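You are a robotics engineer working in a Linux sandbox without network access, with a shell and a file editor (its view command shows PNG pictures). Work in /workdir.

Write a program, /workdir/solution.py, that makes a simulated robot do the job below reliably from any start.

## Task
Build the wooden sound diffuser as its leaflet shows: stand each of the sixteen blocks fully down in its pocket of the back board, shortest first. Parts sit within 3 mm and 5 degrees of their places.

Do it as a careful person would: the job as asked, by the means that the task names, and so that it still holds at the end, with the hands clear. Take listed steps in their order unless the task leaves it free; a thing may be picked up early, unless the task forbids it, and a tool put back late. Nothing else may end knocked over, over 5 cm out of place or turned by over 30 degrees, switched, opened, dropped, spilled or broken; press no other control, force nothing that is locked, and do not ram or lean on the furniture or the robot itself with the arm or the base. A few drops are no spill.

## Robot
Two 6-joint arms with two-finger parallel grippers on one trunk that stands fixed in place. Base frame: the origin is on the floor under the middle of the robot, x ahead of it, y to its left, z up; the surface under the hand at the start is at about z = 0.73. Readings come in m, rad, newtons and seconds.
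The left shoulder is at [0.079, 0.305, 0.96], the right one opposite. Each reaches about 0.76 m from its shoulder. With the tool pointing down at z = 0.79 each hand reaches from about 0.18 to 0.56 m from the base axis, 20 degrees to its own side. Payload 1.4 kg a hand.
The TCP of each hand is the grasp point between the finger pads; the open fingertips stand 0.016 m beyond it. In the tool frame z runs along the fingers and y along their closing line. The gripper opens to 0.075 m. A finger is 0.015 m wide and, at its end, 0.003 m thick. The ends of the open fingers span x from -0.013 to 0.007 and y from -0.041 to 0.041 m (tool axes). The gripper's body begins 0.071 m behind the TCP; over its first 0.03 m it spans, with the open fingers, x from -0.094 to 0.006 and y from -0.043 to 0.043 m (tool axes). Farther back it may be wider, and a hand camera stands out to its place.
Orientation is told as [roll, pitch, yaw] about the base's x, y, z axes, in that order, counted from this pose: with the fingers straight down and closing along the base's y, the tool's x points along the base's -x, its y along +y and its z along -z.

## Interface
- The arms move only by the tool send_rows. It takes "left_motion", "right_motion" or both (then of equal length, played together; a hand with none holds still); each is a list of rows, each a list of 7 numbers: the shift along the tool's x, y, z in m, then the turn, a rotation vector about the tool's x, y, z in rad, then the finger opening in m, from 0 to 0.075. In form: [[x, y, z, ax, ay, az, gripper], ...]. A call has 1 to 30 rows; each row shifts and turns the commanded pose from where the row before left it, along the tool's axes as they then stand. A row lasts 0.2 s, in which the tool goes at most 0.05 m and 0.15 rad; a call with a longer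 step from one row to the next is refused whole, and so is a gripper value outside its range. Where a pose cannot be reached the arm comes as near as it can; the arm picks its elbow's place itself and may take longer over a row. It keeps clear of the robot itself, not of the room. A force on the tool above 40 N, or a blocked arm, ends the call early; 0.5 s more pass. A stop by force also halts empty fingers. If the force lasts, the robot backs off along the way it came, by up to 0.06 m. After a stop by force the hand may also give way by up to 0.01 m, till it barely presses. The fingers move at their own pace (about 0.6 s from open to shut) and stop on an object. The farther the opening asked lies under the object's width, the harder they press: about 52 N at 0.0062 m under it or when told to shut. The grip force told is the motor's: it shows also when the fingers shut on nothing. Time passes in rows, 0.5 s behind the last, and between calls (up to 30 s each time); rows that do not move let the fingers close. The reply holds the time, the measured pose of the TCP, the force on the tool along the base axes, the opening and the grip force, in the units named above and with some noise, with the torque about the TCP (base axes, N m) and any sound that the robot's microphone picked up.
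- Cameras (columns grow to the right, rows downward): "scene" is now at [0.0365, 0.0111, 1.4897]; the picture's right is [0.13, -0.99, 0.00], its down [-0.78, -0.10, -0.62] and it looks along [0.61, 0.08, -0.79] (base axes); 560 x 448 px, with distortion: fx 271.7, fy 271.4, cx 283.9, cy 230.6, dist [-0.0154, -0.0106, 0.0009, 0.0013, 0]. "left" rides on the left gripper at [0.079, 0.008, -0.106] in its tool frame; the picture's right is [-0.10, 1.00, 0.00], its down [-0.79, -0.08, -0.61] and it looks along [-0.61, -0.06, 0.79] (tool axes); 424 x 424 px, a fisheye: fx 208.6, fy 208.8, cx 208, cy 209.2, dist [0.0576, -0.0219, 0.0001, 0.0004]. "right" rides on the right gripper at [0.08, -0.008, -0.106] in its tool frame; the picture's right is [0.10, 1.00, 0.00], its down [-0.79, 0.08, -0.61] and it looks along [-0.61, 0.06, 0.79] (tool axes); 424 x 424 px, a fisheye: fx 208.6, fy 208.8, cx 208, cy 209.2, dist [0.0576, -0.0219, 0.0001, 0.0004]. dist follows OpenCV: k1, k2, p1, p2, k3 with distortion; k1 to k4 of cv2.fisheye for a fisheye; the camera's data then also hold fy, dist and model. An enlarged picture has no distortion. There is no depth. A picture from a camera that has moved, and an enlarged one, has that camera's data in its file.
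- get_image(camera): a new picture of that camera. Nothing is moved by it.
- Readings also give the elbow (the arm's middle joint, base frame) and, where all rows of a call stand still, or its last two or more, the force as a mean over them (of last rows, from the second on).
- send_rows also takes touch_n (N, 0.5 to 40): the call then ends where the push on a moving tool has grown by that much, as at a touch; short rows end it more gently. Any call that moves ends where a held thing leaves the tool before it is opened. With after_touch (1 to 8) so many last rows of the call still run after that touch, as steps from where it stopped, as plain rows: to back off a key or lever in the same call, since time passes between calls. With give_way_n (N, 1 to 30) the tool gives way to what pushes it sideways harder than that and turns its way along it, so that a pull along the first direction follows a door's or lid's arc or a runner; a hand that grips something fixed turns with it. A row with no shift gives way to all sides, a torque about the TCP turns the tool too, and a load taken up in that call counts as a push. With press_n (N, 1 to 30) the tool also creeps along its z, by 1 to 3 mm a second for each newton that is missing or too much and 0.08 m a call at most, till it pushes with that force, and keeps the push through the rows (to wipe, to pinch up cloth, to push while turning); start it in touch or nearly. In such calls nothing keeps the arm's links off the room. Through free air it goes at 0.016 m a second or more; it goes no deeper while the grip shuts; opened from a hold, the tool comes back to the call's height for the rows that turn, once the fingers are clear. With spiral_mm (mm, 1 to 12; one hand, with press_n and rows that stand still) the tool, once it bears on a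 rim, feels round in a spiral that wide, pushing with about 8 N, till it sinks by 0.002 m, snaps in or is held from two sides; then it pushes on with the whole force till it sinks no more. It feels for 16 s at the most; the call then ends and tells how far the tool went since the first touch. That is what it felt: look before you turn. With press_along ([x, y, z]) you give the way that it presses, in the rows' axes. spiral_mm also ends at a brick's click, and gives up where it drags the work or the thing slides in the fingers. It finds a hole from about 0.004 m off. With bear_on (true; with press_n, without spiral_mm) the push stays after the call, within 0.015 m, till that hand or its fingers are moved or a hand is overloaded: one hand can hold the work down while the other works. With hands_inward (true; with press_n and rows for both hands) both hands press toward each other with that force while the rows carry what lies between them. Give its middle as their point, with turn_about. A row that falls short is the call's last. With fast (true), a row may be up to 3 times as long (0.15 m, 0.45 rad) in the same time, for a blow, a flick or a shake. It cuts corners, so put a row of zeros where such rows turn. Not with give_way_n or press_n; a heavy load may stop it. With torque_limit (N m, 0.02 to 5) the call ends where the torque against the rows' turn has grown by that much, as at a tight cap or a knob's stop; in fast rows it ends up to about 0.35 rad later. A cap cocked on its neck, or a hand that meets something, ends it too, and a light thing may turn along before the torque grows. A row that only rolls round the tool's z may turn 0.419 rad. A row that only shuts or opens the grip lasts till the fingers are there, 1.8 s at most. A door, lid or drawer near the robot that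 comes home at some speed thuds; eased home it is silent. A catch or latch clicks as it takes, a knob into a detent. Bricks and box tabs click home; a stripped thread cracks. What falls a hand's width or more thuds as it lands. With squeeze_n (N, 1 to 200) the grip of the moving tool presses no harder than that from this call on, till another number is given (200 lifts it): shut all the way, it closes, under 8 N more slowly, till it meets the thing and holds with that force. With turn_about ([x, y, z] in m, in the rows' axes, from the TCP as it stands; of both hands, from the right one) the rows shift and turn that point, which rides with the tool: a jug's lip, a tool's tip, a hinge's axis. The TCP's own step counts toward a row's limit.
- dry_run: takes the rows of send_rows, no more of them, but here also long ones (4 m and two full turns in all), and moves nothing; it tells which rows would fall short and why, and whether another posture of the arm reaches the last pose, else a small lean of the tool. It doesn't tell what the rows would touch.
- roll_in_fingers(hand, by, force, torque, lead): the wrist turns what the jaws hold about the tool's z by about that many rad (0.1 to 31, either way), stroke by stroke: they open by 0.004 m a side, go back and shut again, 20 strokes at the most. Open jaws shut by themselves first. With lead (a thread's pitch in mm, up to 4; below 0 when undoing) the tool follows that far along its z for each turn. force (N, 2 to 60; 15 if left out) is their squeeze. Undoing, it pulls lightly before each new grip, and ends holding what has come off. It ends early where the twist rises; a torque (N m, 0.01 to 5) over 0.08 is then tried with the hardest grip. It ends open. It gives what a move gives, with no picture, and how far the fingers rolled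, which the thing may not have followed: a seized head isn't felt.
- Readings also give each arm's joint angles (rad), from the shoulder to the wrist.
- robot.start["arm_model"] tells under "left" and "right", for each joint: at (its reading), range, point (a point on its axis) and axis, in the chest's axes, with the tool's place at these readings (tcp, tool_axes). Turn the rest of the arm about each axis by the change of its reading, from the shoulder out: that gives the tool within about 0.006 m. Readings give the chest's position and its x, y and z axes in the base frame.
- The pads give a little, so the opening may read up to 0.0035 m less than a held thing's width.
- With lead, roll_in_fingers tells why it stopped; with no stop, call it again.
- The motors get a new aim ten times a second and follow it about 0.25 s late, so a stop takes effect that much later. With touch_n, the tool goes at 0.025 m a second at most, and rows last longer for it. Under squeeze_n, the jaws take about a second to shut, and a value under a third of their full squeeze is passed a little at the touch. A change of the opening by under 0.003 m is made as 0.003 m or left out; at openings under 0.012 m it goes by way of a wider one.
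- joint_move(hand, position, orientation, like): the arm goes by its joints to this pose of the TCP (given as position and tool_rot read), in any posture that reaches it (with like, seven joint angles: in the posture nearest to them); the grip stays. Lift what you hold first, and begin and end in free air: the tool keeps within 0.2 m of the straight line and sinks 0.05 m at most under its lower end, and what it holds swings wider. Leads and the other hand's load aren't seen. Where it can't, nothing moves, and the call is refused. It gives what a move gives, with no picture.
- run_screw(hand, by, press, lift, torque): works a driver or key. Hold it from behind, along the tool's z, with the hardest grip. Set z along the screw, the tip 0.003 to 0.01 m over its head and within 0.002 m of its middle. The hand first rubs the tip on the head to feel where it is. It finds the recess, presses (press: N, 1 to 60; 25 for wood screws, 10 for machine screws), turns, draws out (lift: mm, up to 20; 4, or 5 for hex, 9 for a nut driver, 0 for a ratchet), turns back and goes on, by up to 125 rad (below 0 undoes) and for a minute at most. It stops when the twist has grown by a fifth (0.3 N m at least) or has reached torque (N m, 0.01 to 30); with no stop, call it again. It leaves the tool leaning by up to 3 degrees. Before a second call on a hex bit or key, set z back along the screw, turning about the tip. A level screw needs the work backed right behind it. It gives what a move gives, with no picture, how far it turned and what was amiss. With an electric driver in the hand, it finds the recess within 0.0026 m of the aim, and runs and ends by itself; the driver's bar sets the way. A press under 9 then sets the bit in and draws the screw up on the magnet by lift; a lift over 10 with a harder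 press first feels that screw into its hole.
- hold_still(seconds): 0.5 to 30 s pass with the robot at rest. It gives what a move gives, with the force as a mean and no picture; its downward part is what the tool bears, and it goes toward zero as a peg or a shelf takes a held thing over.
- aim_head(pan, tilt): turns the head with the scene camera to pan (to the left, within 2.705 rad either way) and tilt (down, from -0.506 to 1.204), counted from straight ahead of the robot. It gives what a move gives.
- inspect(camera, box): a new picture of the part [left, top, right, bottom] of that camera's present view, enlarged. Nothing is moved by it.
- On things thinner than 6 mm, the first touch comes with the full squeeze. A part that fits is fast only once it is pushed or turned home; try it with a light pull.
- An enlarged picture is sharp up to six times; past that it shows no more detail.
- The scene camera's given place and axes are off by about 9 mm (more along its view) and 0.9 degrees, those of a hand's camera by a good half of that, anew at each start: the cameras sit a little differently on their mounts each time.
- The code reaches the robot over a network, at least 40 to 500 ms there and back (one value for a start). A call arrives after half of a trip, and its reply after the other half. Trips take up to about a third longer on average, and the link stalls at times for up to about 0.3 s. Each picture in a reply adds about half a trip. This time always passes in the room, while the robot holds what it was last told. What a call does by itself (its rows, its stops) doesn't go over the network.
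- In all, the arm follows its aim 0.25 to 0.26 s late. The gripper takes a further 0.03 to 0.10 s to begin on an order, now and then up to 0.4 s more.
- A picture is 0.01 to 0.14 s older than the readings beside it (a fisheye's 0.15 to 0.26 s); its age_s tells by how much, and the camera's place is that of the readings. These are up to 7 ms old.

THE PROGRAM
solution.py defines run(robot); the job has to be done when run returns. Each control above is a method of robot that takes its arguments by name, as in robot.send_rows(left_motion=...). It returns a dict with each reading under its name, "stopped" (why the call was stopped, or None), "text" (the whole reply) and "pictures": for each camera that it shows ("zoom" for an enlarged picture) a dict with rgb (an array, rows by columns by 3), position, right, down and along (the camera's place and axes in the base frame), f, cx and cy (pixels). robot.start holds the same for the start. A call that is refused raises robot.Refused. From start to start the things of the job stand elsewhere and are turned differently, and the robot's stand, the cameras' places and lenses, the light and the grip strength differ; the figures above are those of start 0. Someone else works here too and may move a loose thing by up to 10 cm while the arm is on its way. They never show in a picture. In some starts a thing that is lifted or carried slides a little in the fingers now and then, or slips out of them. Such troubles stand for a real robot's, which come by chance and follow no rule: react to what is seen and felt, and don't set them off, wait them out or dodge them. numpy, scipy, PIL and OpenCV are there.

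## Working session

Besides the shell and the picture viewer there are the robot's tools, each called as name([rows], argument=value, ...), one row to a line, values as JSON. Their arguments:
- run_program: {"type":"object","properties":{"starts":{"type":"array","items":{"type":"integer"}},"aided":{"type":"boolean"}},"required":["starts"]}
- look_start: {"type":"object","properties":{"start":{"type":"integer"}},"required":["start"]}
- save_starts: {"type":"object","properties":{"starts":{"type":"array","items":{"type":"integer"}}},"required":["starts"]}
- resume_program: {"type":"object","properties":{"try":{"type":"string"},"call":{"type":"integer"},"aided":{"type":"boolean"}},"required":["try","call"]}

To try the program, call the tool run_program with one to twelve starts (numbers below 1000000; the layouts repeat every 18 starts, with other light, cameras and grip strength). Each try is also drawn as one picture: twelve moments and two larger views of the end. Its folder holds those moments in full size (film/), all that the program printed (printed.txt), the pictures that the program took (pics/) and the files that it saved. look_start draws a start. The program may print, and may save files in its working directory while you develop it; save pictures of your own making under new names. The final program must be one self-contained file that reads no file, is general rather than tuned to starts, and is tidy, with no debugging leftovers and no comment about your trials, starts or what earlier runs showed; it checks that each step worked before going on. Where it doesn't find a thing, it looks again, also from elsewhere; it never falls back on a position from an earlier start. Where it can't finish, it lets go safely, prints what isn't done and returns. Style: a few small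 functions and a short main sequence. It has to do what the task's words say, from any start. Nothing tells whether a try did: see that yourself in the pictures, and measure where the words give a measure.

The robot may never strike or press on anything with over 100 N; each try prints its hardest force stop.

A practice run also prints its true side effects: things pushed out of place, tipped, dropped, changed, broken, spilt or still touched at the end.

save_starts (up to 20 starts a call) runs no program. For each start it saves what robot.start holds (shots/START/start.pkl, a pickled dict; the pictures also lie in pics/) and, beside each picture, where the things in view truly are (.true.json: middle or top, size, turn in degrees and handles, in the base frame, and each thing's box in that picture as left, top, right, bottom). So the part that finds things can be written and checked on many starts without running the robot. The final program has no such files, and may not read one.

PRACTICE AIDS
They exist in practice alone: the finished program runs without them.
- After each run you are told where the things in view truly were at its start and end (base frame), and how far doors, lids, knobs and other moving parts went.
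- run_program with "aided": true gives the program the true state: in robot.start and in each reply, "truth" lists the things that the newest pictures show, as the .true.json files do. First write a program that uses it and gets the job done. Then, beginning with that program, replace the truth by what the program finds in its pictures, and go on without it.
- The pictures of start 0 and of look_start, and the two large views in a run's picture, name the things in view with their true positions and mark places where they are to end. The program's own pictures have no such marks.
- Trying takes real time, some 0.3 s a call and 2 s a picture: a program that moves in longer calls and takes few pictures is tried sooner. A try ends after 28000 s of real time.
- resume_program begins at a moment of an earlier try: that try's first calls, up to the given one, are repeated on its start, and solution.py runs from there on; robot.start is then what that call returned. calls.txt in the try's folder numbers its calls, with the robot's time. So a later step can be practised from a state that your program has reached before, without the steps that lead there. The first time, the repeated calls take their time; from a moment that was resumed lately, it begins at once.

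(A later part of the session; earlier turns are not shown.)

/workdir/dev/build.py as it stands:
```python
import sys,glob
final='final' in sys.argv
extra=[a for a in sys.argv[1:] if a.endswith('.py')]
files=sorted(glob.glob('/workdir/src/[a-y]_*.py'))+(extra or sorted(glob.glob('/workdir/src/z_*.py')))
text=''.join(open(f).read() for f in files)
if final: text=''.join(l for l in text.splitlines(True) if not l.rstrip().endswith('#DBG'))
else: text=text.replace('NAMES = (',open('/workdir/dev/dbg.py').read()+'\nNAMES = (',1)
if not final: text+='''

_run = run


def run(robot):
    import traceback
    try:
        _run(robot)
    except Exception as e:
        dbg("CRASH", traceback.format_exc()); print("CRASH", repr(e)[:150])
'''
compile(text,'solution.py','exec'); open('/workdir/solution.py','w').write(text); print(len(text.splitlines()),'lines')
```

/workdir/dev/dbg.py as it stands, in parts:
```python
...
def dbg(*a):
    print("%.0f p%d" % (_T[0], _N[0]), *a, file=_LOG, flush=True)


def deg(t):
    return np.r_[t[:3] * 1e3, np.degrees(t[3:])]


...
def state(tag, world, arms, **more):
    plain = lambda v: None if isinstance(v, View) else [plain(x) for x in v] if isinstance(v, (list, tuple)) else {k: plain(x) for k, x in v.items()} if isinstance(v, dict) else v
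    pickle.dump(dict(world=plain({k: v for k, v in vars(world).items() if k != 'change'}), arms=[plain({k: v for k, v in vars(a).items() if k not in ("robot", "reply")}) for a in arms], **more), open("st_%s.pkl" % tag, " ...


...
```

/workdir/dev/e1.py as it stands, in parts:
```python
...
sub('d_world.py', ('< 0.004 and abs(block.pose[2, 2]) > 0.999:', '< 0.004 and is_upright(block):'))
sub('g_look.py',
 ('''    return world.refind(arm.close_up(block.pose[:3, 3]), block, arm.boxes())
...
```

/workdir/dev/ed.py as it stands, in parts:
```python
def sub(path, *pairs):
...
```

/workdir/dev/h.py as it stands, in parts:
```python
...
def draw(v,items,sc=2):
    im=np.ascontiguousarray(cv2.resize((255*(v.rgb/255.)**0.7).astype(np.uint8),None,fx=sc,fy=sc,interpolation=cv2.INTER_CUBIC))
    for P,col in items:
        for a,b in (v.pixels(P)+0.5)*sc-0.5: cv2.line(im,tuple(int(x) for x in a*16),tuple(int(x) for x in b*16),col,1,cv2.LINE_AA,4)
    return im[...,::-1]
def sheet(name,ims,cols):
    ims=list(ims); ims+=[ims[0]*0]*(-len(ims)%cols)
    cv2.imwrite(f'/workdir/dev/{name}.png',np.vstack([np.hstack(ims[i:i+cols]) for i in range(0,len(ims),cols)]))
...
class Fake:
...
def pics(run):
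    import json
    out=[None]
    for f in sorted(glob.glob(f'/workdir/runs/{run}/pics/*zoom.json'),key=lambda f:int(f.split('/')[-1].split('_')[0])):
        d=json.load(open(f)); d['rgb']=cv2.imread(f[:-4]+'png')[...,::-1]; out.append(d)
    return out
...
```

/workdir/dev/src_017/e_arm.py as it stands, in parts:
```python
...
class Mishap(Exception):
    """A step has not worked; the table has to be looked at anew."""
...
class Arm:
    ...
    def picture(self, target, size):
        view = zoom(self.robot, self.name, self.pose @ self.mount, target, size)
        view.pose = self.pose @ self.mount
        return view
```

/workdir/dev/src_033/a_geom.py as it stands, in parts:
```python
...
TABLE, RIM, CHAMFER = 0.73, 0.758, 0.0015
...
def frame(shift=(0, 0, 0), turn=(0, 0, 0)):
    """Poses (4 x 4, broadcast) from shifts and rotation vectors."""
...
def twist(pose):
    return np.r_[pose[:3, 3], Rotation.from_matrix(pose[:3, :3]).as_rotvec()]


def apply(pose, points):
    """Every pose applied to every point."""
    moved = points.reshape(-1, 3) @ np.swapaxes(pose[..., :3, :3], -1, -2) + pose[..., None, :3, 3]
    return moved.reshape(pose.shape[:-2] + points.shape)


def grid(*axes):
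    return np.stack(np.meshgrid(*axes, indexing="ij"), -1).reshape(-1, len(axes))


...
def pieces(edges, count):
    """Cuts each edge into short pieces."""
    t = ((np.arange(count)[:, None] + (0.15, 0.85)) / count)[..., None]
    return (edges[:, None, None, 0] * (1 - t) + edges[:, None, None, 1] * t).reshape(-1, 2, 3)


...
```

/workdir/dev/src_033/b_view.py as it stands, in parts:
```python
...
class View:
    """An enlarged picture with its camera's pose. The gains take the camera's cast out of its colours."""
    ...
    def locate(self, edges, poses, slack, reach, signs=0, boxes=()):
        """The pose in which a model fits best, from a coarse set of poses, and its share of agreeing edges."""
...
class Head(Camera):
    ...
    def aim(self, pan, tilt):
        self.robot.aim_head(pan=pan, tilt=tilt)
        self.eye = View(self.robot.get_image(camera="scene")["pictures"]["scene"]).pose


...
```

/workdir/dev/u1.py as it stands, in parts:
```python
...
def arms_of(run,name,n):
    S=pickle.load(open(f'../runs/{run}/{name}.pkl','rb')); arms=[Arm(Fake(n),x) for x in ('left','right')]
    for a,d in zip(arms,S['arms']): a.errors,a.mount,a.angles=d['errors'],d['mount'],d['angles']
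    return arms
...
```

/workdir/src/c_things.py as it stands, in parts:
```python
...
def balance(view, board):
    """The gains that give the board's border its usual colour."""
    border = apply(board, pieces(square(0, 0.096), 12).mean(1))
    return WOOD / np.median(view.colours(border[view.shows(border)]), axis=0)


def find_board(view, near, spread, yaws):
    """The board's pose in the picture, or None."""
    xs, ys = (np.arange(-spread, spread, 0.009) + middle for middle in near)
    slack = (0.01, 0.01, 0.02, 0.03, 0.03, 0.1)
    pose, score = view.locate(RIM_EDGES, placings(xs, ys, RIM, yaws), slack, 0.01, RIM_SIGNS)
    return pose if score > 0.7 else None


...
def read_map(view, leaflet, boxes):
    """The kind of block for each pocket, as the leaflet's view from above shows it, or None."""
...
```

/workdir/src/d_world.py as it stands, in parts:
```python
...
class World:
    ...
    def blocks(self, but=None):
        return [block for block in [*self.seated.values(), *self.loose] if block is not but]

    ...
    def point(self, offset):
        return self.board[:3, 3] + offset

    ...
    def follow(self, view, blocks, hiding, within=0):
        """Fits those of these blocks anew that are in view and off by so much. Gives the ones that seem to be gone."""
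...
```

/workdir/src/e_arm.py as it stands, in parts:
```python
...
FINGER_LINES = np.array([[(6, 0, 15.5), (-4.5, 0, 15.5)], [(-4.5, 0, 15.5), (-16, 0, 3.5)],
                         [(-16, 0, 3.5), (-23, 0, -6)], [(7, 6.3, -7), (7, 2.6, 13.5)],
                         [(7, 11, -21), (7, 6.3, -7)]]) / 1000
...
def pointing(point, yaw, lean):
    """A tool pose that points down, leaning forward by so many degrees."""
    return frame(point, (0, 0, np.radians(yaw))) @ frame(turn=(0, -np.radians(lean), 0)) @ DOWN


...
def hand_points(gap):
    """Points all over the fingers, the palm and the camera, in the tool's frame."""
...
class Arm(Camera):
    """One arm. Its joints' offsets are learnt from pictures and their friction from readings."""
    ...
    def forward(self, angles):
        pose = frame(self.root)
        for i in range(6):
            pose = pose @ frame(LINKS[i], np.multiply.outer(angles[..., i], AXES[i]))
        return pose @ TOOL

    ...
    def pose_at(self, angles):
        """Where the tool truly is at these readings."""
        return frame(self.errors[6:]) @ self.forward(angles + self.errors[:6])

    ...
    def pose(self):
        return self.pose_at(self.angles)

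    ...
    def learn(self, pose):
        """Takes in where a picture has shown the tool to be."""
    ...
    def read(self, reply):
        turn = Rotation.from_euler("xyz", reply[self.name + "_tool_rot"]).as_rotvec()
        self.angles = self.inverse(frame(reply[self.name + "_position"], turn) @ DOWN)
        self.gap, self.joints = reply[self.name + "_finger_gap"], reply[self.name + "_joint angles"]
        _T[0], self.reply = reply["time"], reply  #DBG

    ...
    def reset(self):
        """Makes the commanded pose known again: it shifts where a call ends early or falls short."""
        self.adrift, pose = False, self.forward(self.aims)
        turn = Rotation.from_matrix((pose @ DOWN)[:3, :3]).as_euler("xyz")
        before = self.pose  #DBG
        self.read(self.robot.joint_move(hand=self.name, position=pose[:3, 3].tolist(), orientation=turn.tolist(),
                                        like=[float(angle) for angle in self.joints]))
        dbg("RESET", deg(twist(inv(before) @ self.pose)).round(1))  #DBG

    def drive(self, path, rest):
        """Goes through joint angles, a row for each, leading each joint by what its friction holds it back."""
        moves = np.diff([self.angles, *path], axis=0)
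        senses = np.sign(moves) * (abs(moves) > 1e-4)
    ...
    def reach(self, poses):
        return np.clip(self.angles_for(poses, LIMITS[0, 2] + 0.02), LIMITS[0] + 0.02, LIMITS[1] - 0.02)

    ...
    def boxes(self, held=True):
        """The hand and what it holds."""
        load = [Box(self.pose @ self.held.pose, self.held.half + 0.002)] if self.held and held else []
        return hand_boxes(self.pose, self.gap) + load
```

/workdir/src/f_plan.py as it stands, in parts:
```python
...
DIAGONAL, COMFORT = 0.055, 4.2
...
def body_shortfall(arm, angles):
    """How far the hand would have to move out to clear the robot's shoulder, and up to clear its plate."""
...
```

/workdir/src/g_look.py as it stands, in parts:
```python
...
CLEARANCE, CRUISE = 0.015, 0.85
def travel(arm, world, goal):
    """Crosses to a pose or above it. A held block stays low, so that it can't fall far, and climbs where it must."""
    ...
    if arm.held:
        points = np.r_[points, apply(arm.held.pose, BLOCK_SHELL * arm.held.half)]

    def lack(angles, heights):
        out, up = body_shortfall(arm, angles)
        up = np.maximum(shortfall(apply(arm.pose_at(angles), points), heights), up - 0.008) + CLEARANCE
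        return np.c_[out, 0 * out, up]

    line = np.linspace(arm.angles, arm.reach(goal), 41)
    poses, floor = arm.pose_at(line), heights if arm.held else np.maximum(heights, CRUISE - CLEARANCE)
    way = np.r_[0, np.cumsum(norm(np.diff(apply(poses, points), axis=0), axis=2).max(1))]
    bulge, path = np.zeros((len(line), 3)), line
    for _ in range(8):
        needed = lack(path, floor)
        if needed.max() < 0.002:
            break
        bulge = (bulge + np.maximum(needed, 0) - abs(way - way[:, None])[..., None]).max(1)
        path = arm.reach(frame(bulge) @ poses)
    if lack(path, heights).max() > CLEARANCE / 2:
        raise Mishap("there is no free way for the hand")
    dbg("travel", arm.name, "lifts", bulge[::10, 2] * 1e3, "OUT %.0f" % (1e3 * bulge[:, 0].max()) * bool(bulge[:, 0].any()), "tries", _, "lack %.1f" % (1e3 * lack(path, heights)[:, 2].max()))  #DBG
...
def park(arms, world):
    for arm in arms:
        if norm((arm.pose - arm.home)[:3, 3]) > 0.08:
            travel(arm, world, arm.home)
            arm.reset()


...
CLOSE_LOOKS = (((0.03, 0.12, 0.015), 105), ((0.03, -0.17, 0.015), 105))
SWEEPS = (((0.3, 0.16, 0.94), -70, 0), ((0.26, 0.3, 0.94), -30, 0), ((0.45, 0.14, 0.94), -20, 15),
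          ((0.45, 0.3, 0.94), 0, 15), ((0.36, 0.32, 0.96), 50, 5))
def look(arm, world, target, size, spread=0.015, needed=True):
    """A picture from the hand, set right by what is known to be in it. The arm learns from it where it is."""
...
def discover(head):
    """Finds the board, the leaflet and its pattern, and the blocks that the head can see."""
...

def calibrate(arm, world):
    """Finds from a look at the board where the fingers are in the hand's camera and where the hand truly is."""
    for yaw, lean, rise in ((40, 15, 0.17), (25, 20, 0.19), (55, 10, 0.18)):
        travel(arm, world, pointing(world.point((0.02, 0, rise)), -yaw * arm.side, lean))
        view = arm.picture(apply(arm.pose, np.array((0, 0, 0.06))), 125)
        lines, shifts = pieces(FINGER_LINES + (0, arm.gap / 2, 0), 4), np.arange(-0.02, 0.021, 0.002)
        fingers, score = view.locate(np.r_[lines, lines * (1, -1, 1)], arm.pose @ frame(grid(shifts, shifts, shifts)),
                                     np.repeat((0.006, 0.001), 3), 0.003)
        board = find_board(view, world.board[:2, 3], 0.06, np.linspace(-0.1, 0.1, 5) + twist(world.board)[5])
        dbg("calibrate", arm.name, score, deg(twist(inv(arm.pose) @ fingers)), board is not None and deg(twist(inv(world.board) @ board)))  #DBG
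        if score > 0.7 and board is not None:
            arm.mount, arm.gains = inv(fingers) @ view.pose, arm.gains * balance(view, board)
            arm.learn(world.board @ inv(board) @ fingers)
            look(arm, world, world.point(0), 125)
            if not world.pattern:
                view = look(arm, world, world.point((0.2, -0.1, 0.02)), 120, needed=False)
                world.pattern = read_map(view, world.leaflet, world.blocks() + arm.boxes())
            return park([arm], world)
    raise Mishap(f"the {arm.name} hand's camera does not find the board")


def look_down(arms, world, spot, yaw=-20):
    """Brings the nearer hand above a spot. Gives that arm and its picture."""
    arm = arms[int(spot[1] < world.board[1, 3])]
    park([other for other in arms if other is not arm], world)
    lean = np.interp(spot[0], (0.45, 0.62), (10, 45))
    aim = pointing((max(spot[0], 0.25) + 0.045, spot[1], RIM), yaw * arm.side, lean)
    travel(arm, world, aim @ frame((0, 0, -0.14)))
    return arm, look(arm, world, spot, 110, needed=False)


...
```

View /workdir/dev/z.png

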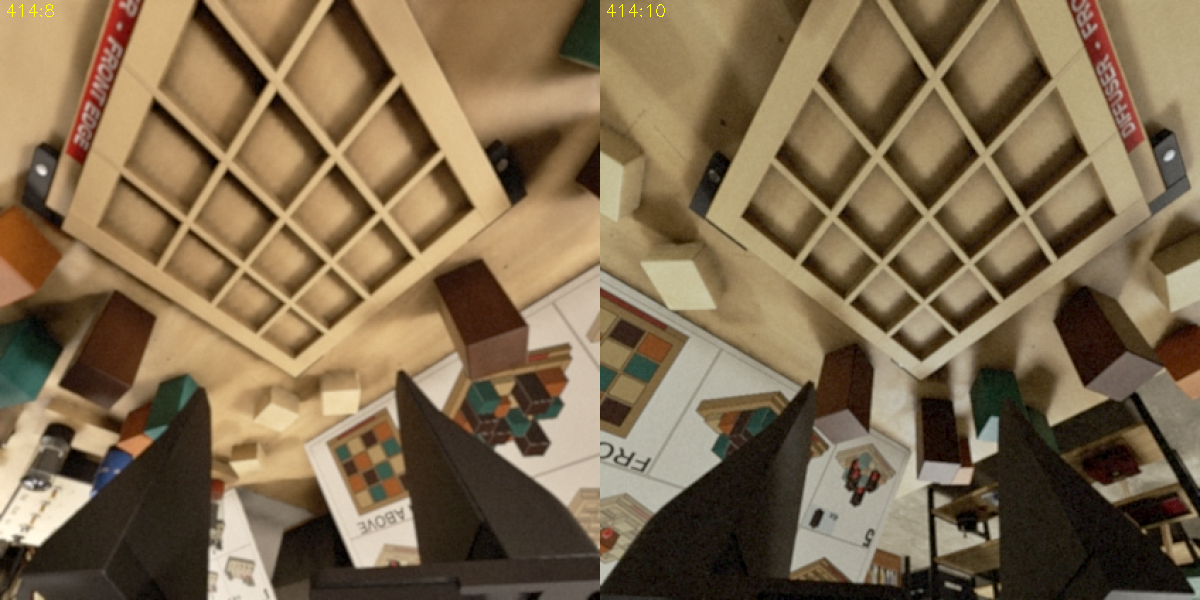

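```bash
cd /workdir/dev; sed -n 1,60p h.py; cat > w1.py <<'EOF'
from h import *
run='035_start414'; P=pics(run)
A=Arm(Fake(0),'right'); nominal=inv(A.pose)@View(A.lens).pose
def fingers(v,gap=.075):
    tool=v.pose@inv(nominal)
    lines,s=pieces(FINGER_LINES+(0,gap/2,0),4),np.arange(-0.02,0.021,0.002); L=np.r_[lines,lines*(1,-1,1)]
    f,sc=v.locate(L,tool@frame(grid(s,s,s)),np.repeat((0.006,0.001),3),0.003)
    return twist(inv(tool)@f)[:3]*1e3,sc,apply(f,L)
ims=[]
for n in (10,11,20,21,22,23,24,25,26):
    v=View(P[n]); t,sc,E=fingers(v); print(n,t.round(1),sc)
    if n in (10,11,26): ims.append(cv2.resize(draw(v,[(E,(0,255,0))],2),(500,500)))
sheet('z',ims,3)
EOF
python w1.py
```

```text
import sys,glob,pickle,time,numpy as np,cv2
np.set_printoptions(precision=3,suppress=True,linewidth=200)
exec(''.join(open(f).read() for f in sorted(glob.glob('/workdir/src/[a-y]_*.py'))))
def load(s): return pickle.load(open(glob.glob(f'/workdir/runs/00[89]_start{s}/log.pkl')[0],'rb'))
def truth(s):
    import json
    T=json.load(open(f'/workdir/shots/{s}/pics/000_scene.true.json'))['things']+[t for l in load(s) for t in (l[3] or [])]
    out={}
    for t in T: out[tuple(t['centre'])]=(NAMES.index(t['name'].split()[0]),frame(t['centre'],(0,0,np.radians(t['yaw']))))
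    return list(out.values())
def draw(v,items,sc=2):
    im=np.ascontiguousarray(cv2.resize((255*(v.rgb/255.)**0.7).astype(np.uint8),None,fx=sc,fy=sc,interpolation=cv2.INTER_CUBIC))
    for P,col in items:
        for a,b in (v.pixels(P)+0.5)*sc-0.5: cv2.line(im,tuple(int(x) for x in a*16),tuple(int(x) for x in b*16),col,1,cv2.LINE_AA,4)
    return im[...,::-1]
def sheet(name,ims,cols):
    ims=list(ims); ims+=[ims[0]*0]*(-len(ims)%cols)
    cv2.imwrite(f'/workdir/dev/{name}.png',np.vstack([np.hstack(ims[i:i+cols]) for i in range(0,len(ims),cols)]))
def deg(t): return np.r_[t[:3]*1e3,np.degrees(t[3:])]
def dbg(*a): pass
_T=[0]; _N=[0]; _LAST={}
def show(*a): pass
class Fake:
    def __init__(s,n): s.start=pickle.load(open(f'/workdir/shots/{n}/start.pkl','rb'))
def true_world(s):
    TC=pickle.load(open('/workdir/dev/truecam.pkl','rb')); g,leaf=pickle.load(open('/workdir/dev/grounds.pkl','rb'))[s]
    B=TC[s][1].copy(); B[2,3]=RIM; W=World(B,Box(*leaf)); W.ground=np.maximum(W.ground,g).astype(np.float32); W.loose=[make_block(k,M) for k,M in truth(s)]; W.pattern=['POTD'.index(c) for c in 'DOTPPTDOTPODODPT']
    W.field=hull([b.pose[:2,3] for b in W.loose])
    return W,[Arm(Fake(s),n) for n in ('left','right')]
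def lean_of(P): return np.degrees(np.arcsin(np.clip(-P[2,0],-1,1)))
def pics(run):
    import json
    out=[None]
    for f in sorted(glob.glob(f'/workdir/runs/{run}/pics/*zoom.json'),key=lambda f:int(f.split('/')[-1].split('_')[0])):
        d=json.load(open(f)); d['rgb']=cv2.imread(f[:-4]+'png')[...,::-1]; out.append(d)
    return out
def mount_of(p,name,s=0):
    A=Arm(Fake(s),name); v=View(p); v.pose=A.mount.copy(); sp=np.arange(-.02,.021,.002); L=pieces(FINGER_LINES+(0,.0375,0),4)
    pose,score=v.locate(np.r_[L,L*(1,-1,1)],frame(grid(sp,sp,sp)),np.repeat((.006,.001),3),.003)
    return inv(pose)@A.mount
QUARTERS=yawed(np.arange(4)*np.pi/2)
10 [-8.7 -3.8 14. ] 0.775
11 [ 3.6  1.1 -8. ] 0.975
20 [  3.6   0.6 -10.3] 0.975
21 [  3.9   0.8 -10.9] 0.975
22 [  4.    0.6 -10.1] 0.9
23 [ 3.2  0.4 -8.3] 0.9
24 [  3.9   0.7 -10.8] 1.0
25 [ 3.4  0.6 -9.2] 1.0
26 [ 3.8  1.  -8.3] 1.0
```

View /workdir/dev/z.png

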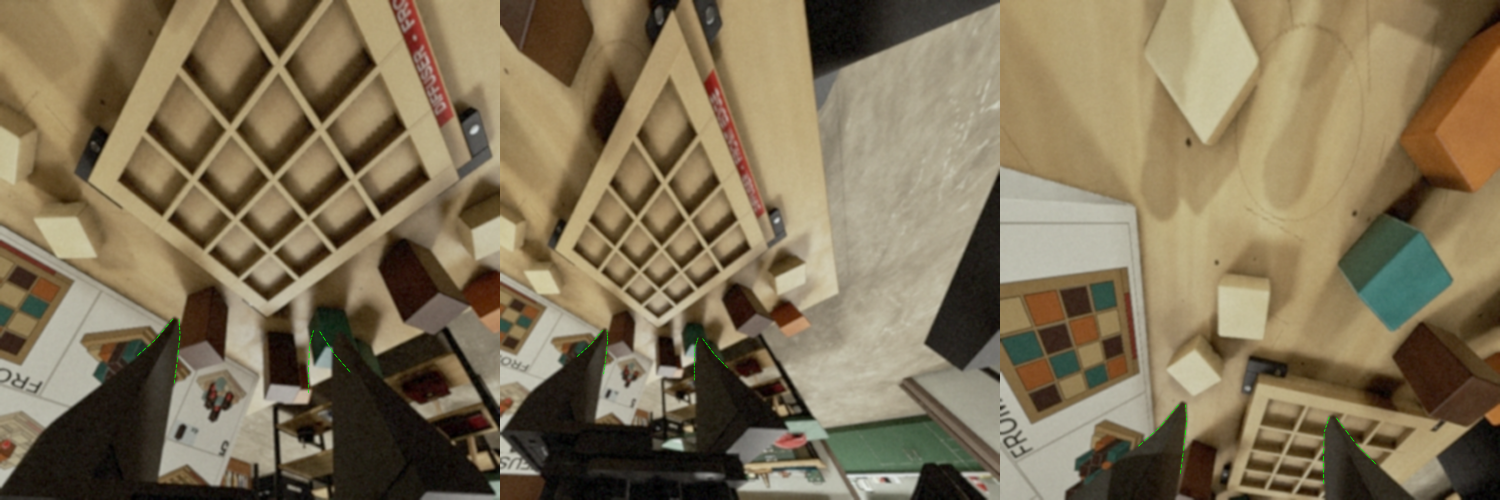

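```bash
cd /workdir; dev/lg 035_start402 | grep -B7 -A7 "MISHAP" | cut -c1-170 | head -40; echo; dev/lg 035_start467 | grep -B8 -A3 "MISHAP" | cut -c1-170; echo;  dev/lg 035_start415 | grep -B8 -A3 "MISHAP" | cut -c1-170; grep -n -i "no way\|joint_move" runs/035_start402/calls.txt | head -8 | cut -c1-260
```

```text
349 p85 MOVE orange right 7 0.8 [0.24 -0.22 0.75] lean 15 [0.39 -0.13]
349 p85 travel right lifts [0. 0. 0. 3.85 43.87] tries 1 lack -35.0
354 p86 look right score 0.77 fix [-1.3 -1.7 -3.5 0.6 -0.4 0.3]
354 p86 REPLANNED 0.8890602067628689
354 p86 travel right lifts [0. 5.86 14.04 28.45 43.91] OUT 4 tries 1 lack -34.0
357 p86 SHORT right hand out of reach, approached as far as the arm can: row 10 (row 10: the arm would meet the robot's body; short by 0.01 m and 0.087 rad)
357 p86 MISS [-0.03 0. -0.02 0.13 -0.26 -1.98]
357 p86 MISHAP it found no way there; nothing moved
357 p86 travel right lifts [0. 0. 0. 0. 0.] tries 0 lack -40.4
358 p86 SHORT right hand out of reach, approached as far as the arm can: row 1 (row 1: the arm would meet the robot's body; short by 0.009 m and 0.052 rad)
358 p86 MISS [-1.3 0.34 -0.87 0.57 -0.09 0.26]
358 p86 MISHAP it found no way there; nothing moved
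358 p86 travel right lifts [0. 0. 0. 0. 0.] tries 0 lack -40.3
362 p86 RESET [-0.9 0.1 4.3 -0.4 0.9 -0.5]
362 p88 review ['9:0.72/0.69/0.4', '4:0.87/0.62/0.7', '14:0.80/0.69/1.3', '3:0.88/0.69/1.0', '12:0.80/0.69/1.3']
362 p88 survey 5 11 {} 
362 p88 MOVE orange left 1 0.8 [0.5 0.1 0.75] lean 15 [0.44 -0.04]
362 p88 travel left lifts [0. 0. 0. 0. 43.87] tries 1 lack -53.9
367 p89 look left score 0.87 fix [-0.8 -1.1 -7.1 -0.1 -0.4 0.]

206 p52 hover [1. 1.2 2.9 0.5 -0.4 0.1] landed [-0.3 -0.1 -9.2] [2.2, 2.0, -9.2]
209 p52 force [-2.7, -2.2, 15.5] j2 0.38
209 p52 PUSHED [0.1 0. -9.5 -0.2 0.2 0.1]
211 p52 force [-3.7, -1.9, 15.9] j2 0.39
211 p52 PUSHED [0.3 0.1 -9.5 -0.2 0.1 0.1]
211 p53 held kept 0.50 [0.2 0.4 0.] slid 1.00 [2.8 3.1 -1.5] SLID
211 p53 in [-0.3 0. -13.3 -0.1 -1.4 0.1]
214 p53 RESET [0. 0.4 -0.2 -0. -0. 0.]
214 p53 MISHAP stopped in row 2 (right hand): the force on the tool passed its limit at 40 N (the readings are from after the stop); the commanded pose is now the measure
214 p53 travel right lifts [89.44 40.36 0. 0. 0.] tries 1 lack -35.7
222 p53 RESET [0. -0.6 -0.1 -0. -0.1 -0.1]
222 p55 review ['14:0.84/0.69/0.3']

473 p105 travel right lifts [0. 2.4 0.97 0. 10.5] tries 1 lack 0.0
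476 p106 look right score 0.77 fix [-0.8 -2.5 1.7 0.4 -0.2 -0.2]
476 p107 held kept 0.95 [0. 0. 0.] slid 1.00 [0. 0. 0.1] 
478 p108 look right score 0.85 fix [-1.9 -0.8 -1. 0. -0.4 0.3]
486 p108 trim 4 [0.08 0.19 0.67]
492 p108 hover [0.6 0.4 1.5 0.6 -0.1 -0.] landed [0.7 1.6 -0.5] [0.2, -0.3, -0.5]
494 p108 force [-1.2, -1.2, 7.9] j2 0.06
494 p108 RIM [14. 9.9 -0.7 2.6 -2.7 0.]
494 p108 MISHAP the block turns between the fingers
494 p108 travel right lifts [26.44 36.42 37.78 27.49 0.] tries 1 lack 0.0
498 p109 look right score 0.80 fix [-0.4 0.2 1.8 -0.3 -0.1 -0.4]
498 p110 held kept 0.82 [-0. -0.1 0.] slid 0.91 [-1.6 3.4 -2.2] 
16:16 25.8 s joint_move
21:21 35.5 s joint_move
37:37 53.2 s joint_move
51:51 71.0 s joint_move
77:77 115.2 s joint_move
113:113 170.9 s joint_move
141:141 216.1 s joint_move
162:162 253.8 s joint_move
```

```bash
cd /workdir/dev; cat u1.py | head -20; grep -l "SHORT" ../runs/03[1-5]*/dbg.txt; cat ../runs/03[1-5]*/dbg.txt | grep SHORT | cut -c1-190; cat > w2.py <<'EOF'
from h import *
from u1 import arms_of
arm=arms_of('035_start402','st_m86',6)[1]
print(arm.angles, arm.pose[:3,3], arm.forward(arm.angles)[:3,3]); print(body_shortfall(arm,arm.angles))
P=apply(arm.forward(arm.angles),hand_points(DIAGONAL)); d=np.hypot(*(P[:,:2]-arm.root[:2]).T)
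for i in np.argsort(d)[:5]: print(P[i],hand_points(DIAGONAL)[i],d[i])
i=np.argmin(P[:,0]); print('minx',P[i])
EOF
python w2.py
```

```text
from t3 import *
def arms_of(run,name,n):
    S=pickle.load(open(f'../runs/{run}/{name}.pkl','rb')); arms=[Arm(Fake(n),x) for x in ('left','right')]
    for a,d in zip(arms,S['arms']): a.errors,a.mount,a.angles=d['errors'],d['mount'],d['angles']
    return arms
if __name__=='__main__':
    run='028_start94'; W=world_of(run,'st_m138'); a=arms_of(run,'st_m138',4)[1]; print(W.board[:3,3],np.degrees(a.errors[:6]),a.errors[6:])
    b=min(W.loose,key=lambda b:b.pose[1,3]); print(b.pose[:3,3],np.degrees(twist(b.pose)[5])); W.loose=[x for x in W.loose if x is b or norm(x.pose[:2,3]-b.pose[:2,3])>.1]
    T=W.terrain(b)
    for width in (WIDTH,DIAGONAL):
        H,c=grasps(b,width); P=b.pose@H; ang=a.angles_for(np.array([backed(P,s*.07) for s in (0,.4,1)])); sl=spare(ang).min(0); r=room(P,T,width)
        for i in np.nonzero((sl>.04)&(r>0))[0]:
            o=[]
            for A in (ang[:,i],ang[:,i]+a.errors[:6]):
                x,y,z=np.moveaxis(apply(a.forward(A),hand_points(DIAGONAL)),-1,0)
                o.append('plate %.0f shoulder %.0f'%(1e3*(x[(z<PLATE_TOP)&(z>PLATE_UNDERSIDE)].min()-PLATE_EDGE),1e3*np.hypot(x-a.root[0],y-a.root[1]).min()))
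            if float(o[0].split()[1])>-15: print(width,'lean %.0f'%lean_of(P[i]),'yaw %.0f'%np.degrees(np.arctan2(-P[i][0,1],P[i][1,1])),'z %.3f'%P[i][2,3],'slack %.2f'%sl[i],r[i],o,bool(blind(a,P[i:i+1])[0]))
../runs/031_start112/dbg.txt
../runs/031_start123/dbg.txt
../runs/031_start130/dbg.txt
../runs/031_start141/dbg.txt
../runs/031_start148/dbg.txt
../runs/031_start166/dbg.txt
../runs/033_start202/dbg.txt
../runs/033_start220/dbg.txt
../runs/035_start402/dbg.txt
151 p38 SHORT right hand out of reach, approached as far as the arm can: row 5 (row 5: the arm would meet the robot's body; short by 0.003 m and 0.0 rad)
477 p108 SHORT right hand out of reach, approached as far as the arm can: row 8 (row 8: the arm would meet the robot's body; short by 0.005 m and 0.017 rad)
127 p31 SHORT right hand out of reach, approached as far as the arm can: row 5 (row 5: the arm would meet the robot's body; short by 0.003 m and 0.0 rad)
986 p180 SHORT left hand out of reach, approached as far as the arm can: row 8 (row 8: the arm would meet the robot's body; short by 0.005 m and 0.017 rad)
158 p44 SHORT right hand out of reach, approached as far as the arm can: row 6 (row 6: the arm would meet the robot's body; short by 0.004 m and 0.0 rad)
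514 p121 SHORT right hand out of reach, approached as far as the arm can: row 7 (row 7: the arm would meet the robot's body; short by 0.005 m and 0.0 rad)
528 p125 SHORT right hand out of reach, approached as far as the arm can: row 7 (row 7: the arm would meet the robot's body; short by 0.005 m and 0.0 rad)
545 p129 SHORT right hand out of reach, approached as far as the arm can: row 6 (row 6: the arm would meet the robot's body; short by 0.003 m and 0.0 rad)
575 p137 SHORT right hand out of reach, approached as far as the arm can: row 7 (row 7: the arm would meet the robot's body; short by 0.006 m and 0.0 rad)
605 p145 SHORT right hand out of reach, approached as far as the arm can: row 7 (row 7: the arm would meet the robot's body; short by 0.005 m and 0.0 rad)
636 p153 SHORT right hand out of reach, approached as far as the arm can: row 7 (row 7: the arm would meet the robot's body; short by 0.005 m and 0.0 rad)
668 p161 SHORT right hand out of reach, approached as far as the arm can: row 7 (row 7: the arm would meet the robot's body; short by 0.005 m and 0.0 rad)
700 p169 SHORT right hand out of reach, approached as far as the arm can: row 7 (row 7: the arm would meet the robot's body; short by 0.006 m and 0.0 rad)
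730 p177 SHORT right hand out of reach, approached as far as the arm can: row 6 (row 6: the arm would meet the robot's body; short by 0.003 m and 0.0 rad)
762 p185 SHORT right hand out of reach, approached as far as the arm can: row 7 (row 7: the arm would meet the robot's body; short by 0.005 m and 0.0 rad)
792 p193 SHORT right hand out of reach, approached as far as the arm can: row 7 (row 7: the arm would meet the robot's body; short by 0.005 m and 0.0 rad)
96 p27 SHORT right hand out of reach, approached as far as the arm can: row 5 (row 5: the arm would meet the robot's body; short by 0.003 m and 0.0 rad)
529 p111 SHORT right hand out of reach, approached as far as the arm can: row 8 (row 8: the arm would meet the robot's body; short by 0.007 m and 0.017 rad)
558 p119 SHORT right hand out of reach, approached as far as the arm can: row 6 (row 6: the arm would meet the robot's body; short by 0.003 m and 0.0 rad)
574 p123 SHORT right hand out of reach, approached as far as the arm can: row 6 (row 6: the arm would meet the robot's body; short by 0.003 m and 0.0 rad)
591 p127 SHORT right hand out of reach, approached as far as the arm can: row 6 (row 6: the arm would meet the robot's body; short by 0.004 m and 0.0 rad)
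610 p131 SHORT right hand out of reach, approached as far as the arm can: row 8 (row 8: the arm would meet the robot's body; short by 0.004 m and 0.0 rad)
626 p135 SHORT right hand out of reach, approached as far as the arm can: row 7 (row 7: the arm would meet the robot's body; short by 0.005 m and 0.0 rad)
665 p143 SHORT right hand out of reach, approached as far as the arm can: row 7 (row 7: the arm would meet the robot's body; short by 0.005 m and 0.0 rad)
702 p151 SHORT right hand out of reach, approached as far as the arm can: row 7 (row 7: the arm would meet the robot's body; short by 0.005 m and 0.0 rad)
742 p159 SHORT right hand out of reach, approached as far as the arm can: row 7 (row 7: the arm would meet the robot's body; short by 0.006 m and 0.0 rad)
782 p167 SHORT right hand out of reach, approached as far as the arm can: row 7 (row 7: the arm would meet the robot's body; short by 0.005 m and 0.0 rad)
818 p175 SHORT right hand out of reach, approached as far as the arm can: row 7 (row 7: the arm would meet the robot's body; short by 0.005 m and 0.0 rad)
853 p183 SHORT right hand out of reach, approached as far as the arm can: row 7 (row 7: the arm would meet the robot's body; short by 0.006 m and 0.0 rad)
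887 p191 SHORT right hand out of reach, approached as far as the arm can: row 7 (row 7: the arm would meet the robot's body; short by 0.005 m and 0.0 rad)
921 p199 SHORT right hand out of reach, approached as far as the arm can: row 7 (row 7: the arm would meet the robot's body; short by 0.005 m and 0.0 rad)
954 p207 SHORT right hand out of reach, approached as far as the arm can: row 7 (row 7: the arm would meet the robot's body; short by 0.006 m and 0.0 rad)
989 p215 SHORT right hand out of reach, approached as far as the arm can: row 7 (row 7: the arm would meet the robot's body; short by 0.006 m and 0.0 rad)
1022 p223 SHORT right hand out of reach, approached as far as the arm can: row 7 (row 7: the arm would meet the robot's body; short by 0.005 m and 0.0 rad)
1058 p231 SHORT right hand out of reach, approached as far as the arm can: row 7 (row 7: the arm would meet the robot's body; short by 0.005 m and 0.0 rad)
1094 p239 SHORT right hand out of reach, approached as far as the arm can: row 7 (row 7: the arm would meet the robot's body; short by 0.005 m and 0.0 rad)
1132 p247 SHORT right hand out of reach, approached as far as the arm can: row 7 (row 7: the arm would meet the robot's body; short by 0.006 m and 0.0 rad)
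1174 p255 SHORT right hand out of reach, approached as far as the arm can: row 7 (row 7: the arm would meet the robot's body; short by 0.005 m and 0.0 rad)
1210 p263 SHORT right hand out of reach, approached as far as the arm can: row 7 (row 7: the arm would meet the robot's body; short by 0.006 m and 0.0 rad)
617 p130 SHORT right hand out of reach, approached as far as the arm can: row 8 (row 8: the arm would meet the robot's body; short by 0.008 m and 0.017 rad)
658 p131 SHORT right hand out of reach, approached as far as the arm can: row 8 (row 8: the arm would meet the robot's body; short by 0.008 m and 0.017 rad)
357 p86 SHORT right hand out of reach, approached as far as the arm can: row 10 (row 10: the arm would meet the robot's body; short by 0.01 m and 0.087 rad)
358 p86 SHORT right hand out of reach, approached as far as the arm can: row 1 (row 1: the arm would meet the robot's body; short by 0.009 m and 0.052 rad)
[ 0.509 -0.209  0.89  -0.785  0.062  0.079] [ 0.206 -0.233  0.867] [ 0.209 -0.209  0.867]
(np.float64(0.0007544425880564795), np.float64(-0.049166074625720424))
[ 0.108 -0.276  0.996] [ 0.106  0.008 -0.141] 0.05424555741194352
[ 0.1   -0.262  0.997] [ 0.106  0.024 -0.141] 0.0545743155791103
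[ 0.11  -0.272  0.964] [ 0.106  0.008 -0.109] 0.057495351273177855
[ 0.101 -0.259  0.965] [ 0.106  0.024 -0.109] 0.05827553677758471
[ 0.117 -0.289  0.995] [ 0.106 -0.008 -0.141] 0.058457940994903194
minx [ 0.1   -0.262  0.997]
```

```bash
cd /workdir/dev; python - <<'EOF'
from ed import sub
sub('g_look.py',
 (('def calibrate(', 'def look_down('), '''def sight_fingers(arm):
    """A picture of the open fingers, where it puts the camera on the hand, and how well the fingers fit it."""
    view = arm.picture(apply(arm.pose, np.array((0, 0, 0.06))), 125)
    lines, shifts = pieces(FINGER_LINES + (0, arm.gap / 2, 0), 4), np.arange(-0.02, 0.021, 0.002)
    fingers, score = view.locate(np.r_[lines, lines * (1, -1, 1)], arm.pose @ frame(grid(shifts, shifts, shifts)),
                                 np.repeat((0.006, 0.001), 3), 0.003)
    dbg("fingers", arm.name, score, deg(twist(inv(arm.pose) @ fingers))[:3])  #DBG
    return view, inv(fingers) @ view.pose, score


def calibrate(arm, world):
    """Finds where the fingers are in the hand's camera, as two backgrounds agree on it, and where the hand truly is."""
    mounts = []
    for spot, yaw, lean in BOARD_VIEWS:
        travel(arm, world, pointing(world.point(np.multiply(spot, (1, arm.side, 1))), yaw * arm.side, lean))
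        view, mount, score = sight_fingers(arm)
        mounts += [(score, mount)] * bool(score > 0.7)
        agreeing = [other for other in mounts if norm((other[1] - mount)[:3, 3]) < 0.003]
        if len(agreeing) < 2:
            continue
        board = find_board(view, world.board[:2, 3], 0.06, np.linspace(-0.1, 0.1, 5) + twist(world.board)[5])
        dbg("calibrate", arm.name, len(mounts), board is not None and deg(twist(inv(world.board) @ board)))  #DBG
        if board is not None:
            arm.mount, arm.gains = max(agreeing, key=lambda other: other[0])[1], arm.gains * balance(view, board)
            arm.learn(world.board @ inv(board) @ view.pose @ inv(arm.mount))
            look(arm, world, world.point(0), 125)
            if not world.pattern:
                view = look(arm, world, world.point((0.2, -0.1, 0.02)), 120, needed=False)
                world.pattern = read_map(view, world.leaflet, world.blocks() + arm.boxes())
            return park([arm], world)
    raise Mishap(f"the {arm.name} hand's camera does not make out its fingers and the board")


'''),
 ('''SWEEPS = (''', '''BOARD_VIEWS = (((-0.08, 0.06, 0.14), -40, 8), ((0.02, 0, 0.17), -40, 15), ((0.02, 0, 0.19), -25, 20),
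               ((-0.05, 0.03, 0.16), -15, 10), ((0.02, 0, 0.18), -55, 10))
SWEEPS = ('''),
 ('''        return np.c_[out, 0 * out, up]

    line = np.linspace(arm.angles, arm.reach(goal), 41)
    poses, floor = arm.pose_at(line), heights if arm.held else np.maximum(heights, CRUISE - CLEARANCE)
    way = np.r_[0, np.cumsum(norm(np.diff(apply(poses, points), axis=0), axis=2).max(1))]
''', '''        return np.c_[out + np.minimum(way, way[-1] - way).clip(0, CLEARANCE), 0 * out, up]

'''),
 ('''
    def lack(angles, heights):''', '''    line = np.linspace(arm.angles, arm.reach(goal), 41)
    poses, floor = arm.pose_at(line), heights if arm.held else np.maximum(heights, CRUISE - CLEARANCE)
    way = np.r_[0, np.cumsum(norm(np.diff(apply(poses, points), axis=0), axis=2).max(1))]

    def lack(angles, heights):'''))
sub('e_arm.py', ('''        self.read(self.robot.joint_move(hand=self.name, position=pose[:3, 3].tolist(), orientation=turn.tolist(),
                                        like=[float(angle) for angle in self.joints]))
''','''        try:
            self.read(self.robot.joint_move(hand=self.name, position=pose[:3, 3].tolist(), orientation=turn.tolist(),
                                            like=[float(angle) for angle in self.joints]))
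        except self.robot.Refused:  # the hand is too near the robot's body
            self.drive([self.reach(frame((0.015, 0, 0.005)) @ self.pose)], 2)
            raise
'''))
EOF
sed -n 1,40p ../src/g_look.py; cat c7.py; cat c1all
```

```text
# ---------------------------------------------------------------- getting about

CLEARANCE, CRUISE = 0.015, 0.85


def travel(arm, world, goal):
    """Crosses to a pose or above it. A held block stays low, so that it can't fall far, and climbs where it must."""
    if arm.adrift:
        arm.reset()
    heights, points = world.terrain()[-1], hand_points(max(arm.gap, arm.opening))
    if arm.held:
        points = np.r_[points, apply(arm.held.pose, BLOCK_SHELL * arm.held.half)]
    line = np.linspace(arm.angles, arm.reach(goal), 41)
    poses, floor = arm.pose_at(line), heights if arm.held else np.maximum(heights, CRUISE - CLEARANCE)
    way = np.r_[0, np.cumsum(norm(np.diff(apply(poses, points), axis=0), axis=2).max(1))]

    def lack(angles, heights):
        out, up = body_shortfall(arm, angles)
        up = np.maximum(shortfall(apply(arm.pose_at(angles), points), heights), up - 0.008) + CLEARANCE
        return np.c_[out + np.minimum(way, way[-1] - way).clip(0, CLEARANCE), 0 * out, up]

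    bulge, path = np.zeros((len(line), 3)), line
    for _ in range(8):
        needed = lack(path, floor)
        if needed.max() < 0.002:
            break
        bulge = (bulge + np.maximum(needed, 0) - abs(way - way[:, None])[..., None]).max(1)
        path = arm.reach(frame(bulge) @ poses)
    if lack(path, heights).max() > CLEARANCE / 2:
        raise Mishap("there is no free way for the hand")
    dbg("travel", arm.name, "lifts", bulge[::10, 2] * 1e3, "OUT %.0f" % (1e3 * bulge[:, 0].max()) * bool(bulge[:, 0].any()), "tries", _, "lack %.1f" % (1e3 * lack(path, heights)[:, 2].max()))  #DBG
    if bulge[0].max() > 0.002:
        arm.slide(arm.pose_at(path[0]), 0.06, 0)
    arm.follow(path[1:], 0.1 if arm.held else 0.2)


def park(arms, world):
    for arm in arms:
from h import *
# offline: travel feasibility for every planned move and sweep
class Sim(Arm):
    def reset(s): pass
    def follow(s,corners,speed,rest=2): s.log.append(np.array(corners)); s.angles=np.array(corners)[-1]
import h
def _d(*a):
    if any(isinstance(x,str) and x.startswith('OUT') for x in a): print('   ',*a)
h.dbg=_d
for s in map(int,sys.argv[1:]):
    W,_=true_world(s); arms=[Sim(Fake(s),n) for n in ('left','right')]; out=[]; rel=0
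    for a in arms: a.log=[]; a.angles=a.reach(a.home)
    if s==int(sys.argv[1]):
        for ((x,y,z),yaw,lean),a in itertools.product(SWEEPS,arms):
            g=pointing((x,y*a.side+W.board[1,3],z),yaw*a.side,lean); travel(a,W,g); print(a.name,x,y,deg(twist(inv(g)@a.pose)).round(0),round(spare(a.angles),2))
        park(arms,W)
    t0=time.time()
    while W.loose:
        m=next_move(arms,W,rel<4); a=m.arm; a.opening=a.gap=.056
        try:
            travel(a,W,backed(m.block.pose@m.grasp,.05)); z1=a.pose[2,3]; l1=lean_of(a.pose)-lean_of(m.block.pose@m.grasp)
            W.forget(m.block); a.held=m.block._replace(pose=inv(m.grasp)); a.angles=a.reach(backed(m.block.pose@m.grasp,.03)); a.opening=0; a.gap=.039
            travel(a,W,raised(m.goal@m.grasp,.0345 if m.pocket is not None else .02)); foot=(a.pose_at(a.log[-1])@a.held.pose)[:,2,3]-HEIGHTS[m.block.kind]/2
            e=norm((a.pose@a.held.pose-m.goal)[:2,3])
            out.append('%d%s/%d-%d%s'%(z1*1e3,'(%d)'%l1 if abs(l1)>1 else '',(foot.max()-TABLE)*1e3,(foot[-1]-TABLE)*1e3,'!%.0f'%(e*1e3) if e>.001 else ''))
            a.held=None; a.angles=a.reach(backed(m.goal@m.grasp,.04)); a.opening=a.gap=.056
            if m.pocket is None: rel+=1; W.loose.append(m.block._replace(pose=m.goal))
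            else: rel=0; W.seated[m.pocket]=W.seat(m.pocket)
            park(arms,W)
        except Mishap as e: out.append('MISHAP %s'%e); print(a.name,bool(a.held),a.angles,a.pose[:3,3],a.reach(m.block.pose@m.grasp),a.reach(m.goal@m.grasp),m.block.pose[:3,3],m.goal[:3,3]); break
    print(s,' '.join(out),'%.0fs'%(time.time()-t0),flush=True)
#!/bin/bash
export OMP_NUM_THREADS=1
timeout 560 python ${1:-c1.py} 0 1 2 3 4 5 6 7 8 > o1.txt 2>&1 & timeout 560 python ${1:-c1.py} 9 10 11 12 13 14 15 16 17 > o2.txt 2>&1; wait; cat o1.txt o2.txt
```

```bash
cd /workdir/dev; python - <<'EOF'
s=open('c7.py').read()
s=s.replace("    t0=time.time()\n","""    for a in arms:
        for spot,yaw,lean in BOARD_VIEWS:
            g=pointing(W.point(np.multiply(spot,(1,a.side,1))),yaw*a.side,lean); travel(a,W,g); e=norm((g-a.pose)[:3,3])
            if e>.02 and spot[2]<.175: out.append('cal%s%d:%d'%(a.name[0],yaw,e*1e3))
        park(arms,W)
    t0=time.time()
""").replace("h.dbg=_d","").replace("if s==int(sys.argv[1]):","if 0:")
s=s.replace("out.append('%d%s/%d-%d%s'%(z1*1e3,'(%d)'%l1 if abs(l1)>1 else '',(foot.max()-TABLE)*1e3,(foot[-1]-TABLE)*1e3,'!%.0f'%(e*1e3) if e>.001 else ''))","out.append('!%.0f'%(e*1e3) if e>.001 else '.')")
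open('c8.py','w').write(s)
EOF
./c1all c8.py | cut -c1-200
```

```text
0 . . . . . . . . . . . . . . . . . 4s
1 . . . . . . . . . . . . . . . . . 4s
2 . . . . . . . . . . . . . . . . 3s
3 call-40:22 calr-40:25 . . . . . . . . . . . . . . . . . . . 8s
4 . . . . . . . . . . . . . . . . . . 8s
5 . . . . . . . . . . . . . . . . 3s
6 . . . . . . . . . . . . . . . . . . 6s
7 . . . . . . . . . . . . . . . . . 5s
8 . . . . . . . . . . . . . . . . . . 5s
9 call-40:50 . . . . . . . . . . . . . . . . . . 14s
10 . . . . . . . . . . . . . . . . 3s
11 . . . . . . . . . . . . . . . . . 4s
12 . . . . . . . . . . . . . . . . 3s
13 . . . . . . . . . . . . . . . . . . . . . . 17s
14 . . . . . . . . . . . . . . . . . . 5s
15 . . . . . . . . . . . . . . . . 4s
16 call-40:50 . . . . . . . . . . . . . . . . . 4s
17 . . . . . . . . . . . . . . . . . 7s
```

```bash
cd /workdir; cat > dev/z_ex14.py <<'EOF'


def run(robot):
    head, arms = Head(robot), [Arm(robot, name) for name in ("left", "right")]
    for arm in arms:
        arm.follow(arm.reach(arm.home)[None], 0.15)
    head.aim(0, 1.0)
    world = discover(head)
    for arm in arms:
        out = []
        for spot, yaw, lean in BOARD_VIEWS:
            travel(arm, world, pointing(world.point(np.multiply(spot, (1, arm.side, 1))), yaw * arm.side, lean))
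            view, mount, score = sight_fingers(arm)
            board = find_board(view, world.board[:2, 3], 0.06, np.linspace(-0.1, 0.1, 5) + twist(world.board)[5])
            out.append((mount[:3, 3] * 1e3, score, board is not None))
        park([arm], world)
        mid = np.median([o[0] for o in out], axis=0)
        dbg("EXP", arm.name, " ".join("%.1f/%.2f%s" % (norm(o[0] - mid), o[1], "" if o[2] else "/noboard") for o in out))
        calibrate(arm, world)
        dbg("EXP  chosen %.1f" % norm(arm.mount[:3, 3] * 1e3 - mid))
    state("end", world, arms)
EOF
python dev/build.py dev/z_ex14.py; python dev/lint.py; sed -n 1,30p dev/dbg.py
```

```text
1682 lines
undefined set()
unused {None, 'next_move', 'time', 'carry_out', 'survey', 'mistrust'}
attrs stored only {'drop'}
  keep {'camera'}
  audit {'world'}
long [43, 44, 1668]
import pickle, time
np.set_printoptions(precision=2, suppress=True, linewidth=220)
VERBOSE, SPILL = False, 0.0
_LOG, _N, _T, _LAST = open("dbg.txt", "w"), [0], [0.0], {}


def dbg(*a):
    print("%.0f p%d" % (_T[0], _N[0]), *a, file=_LOG, flush=True)


def deg(t):
    return np.r_[t[:3] * 1e3, np.degrees(t[3:])]


def keep(camera, reply):
    _N[0] += 1
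    _LAST.update(reply=reply, truth=reply.get("truth"))


def show(v, world, arm=None, extra=()):
    im = np.ascontiguousarray((255 * (v.rgb / 255.) ** 0.7).astype(np.uint8))
    items = [(world.landmarks(v, arm.boxes() if arm else [])[0], (0, 255, 0))] + [(e, (255, 0, 255)) for e in extra]
    for P, col in items:
        for a, b in v.pixels(P):
            cv2.line(im, tuple(int(x) for x in a * 16), tuple(int(x) for x in b * 16), col, 1, cv2.LINE_AA, 4)
    cv2.imwrite("v%03d.jpg" % _N[0], im[..., ::-1])


def state(tag, world, arms, **more):
    plain = lambda v: None if isinstance(v, View) else [plain(x) for x in v] if isinstance(v, (list, tuple)) else {k: plain(x) for k, x in v.items()} if isinstance(v, dict) else v
```

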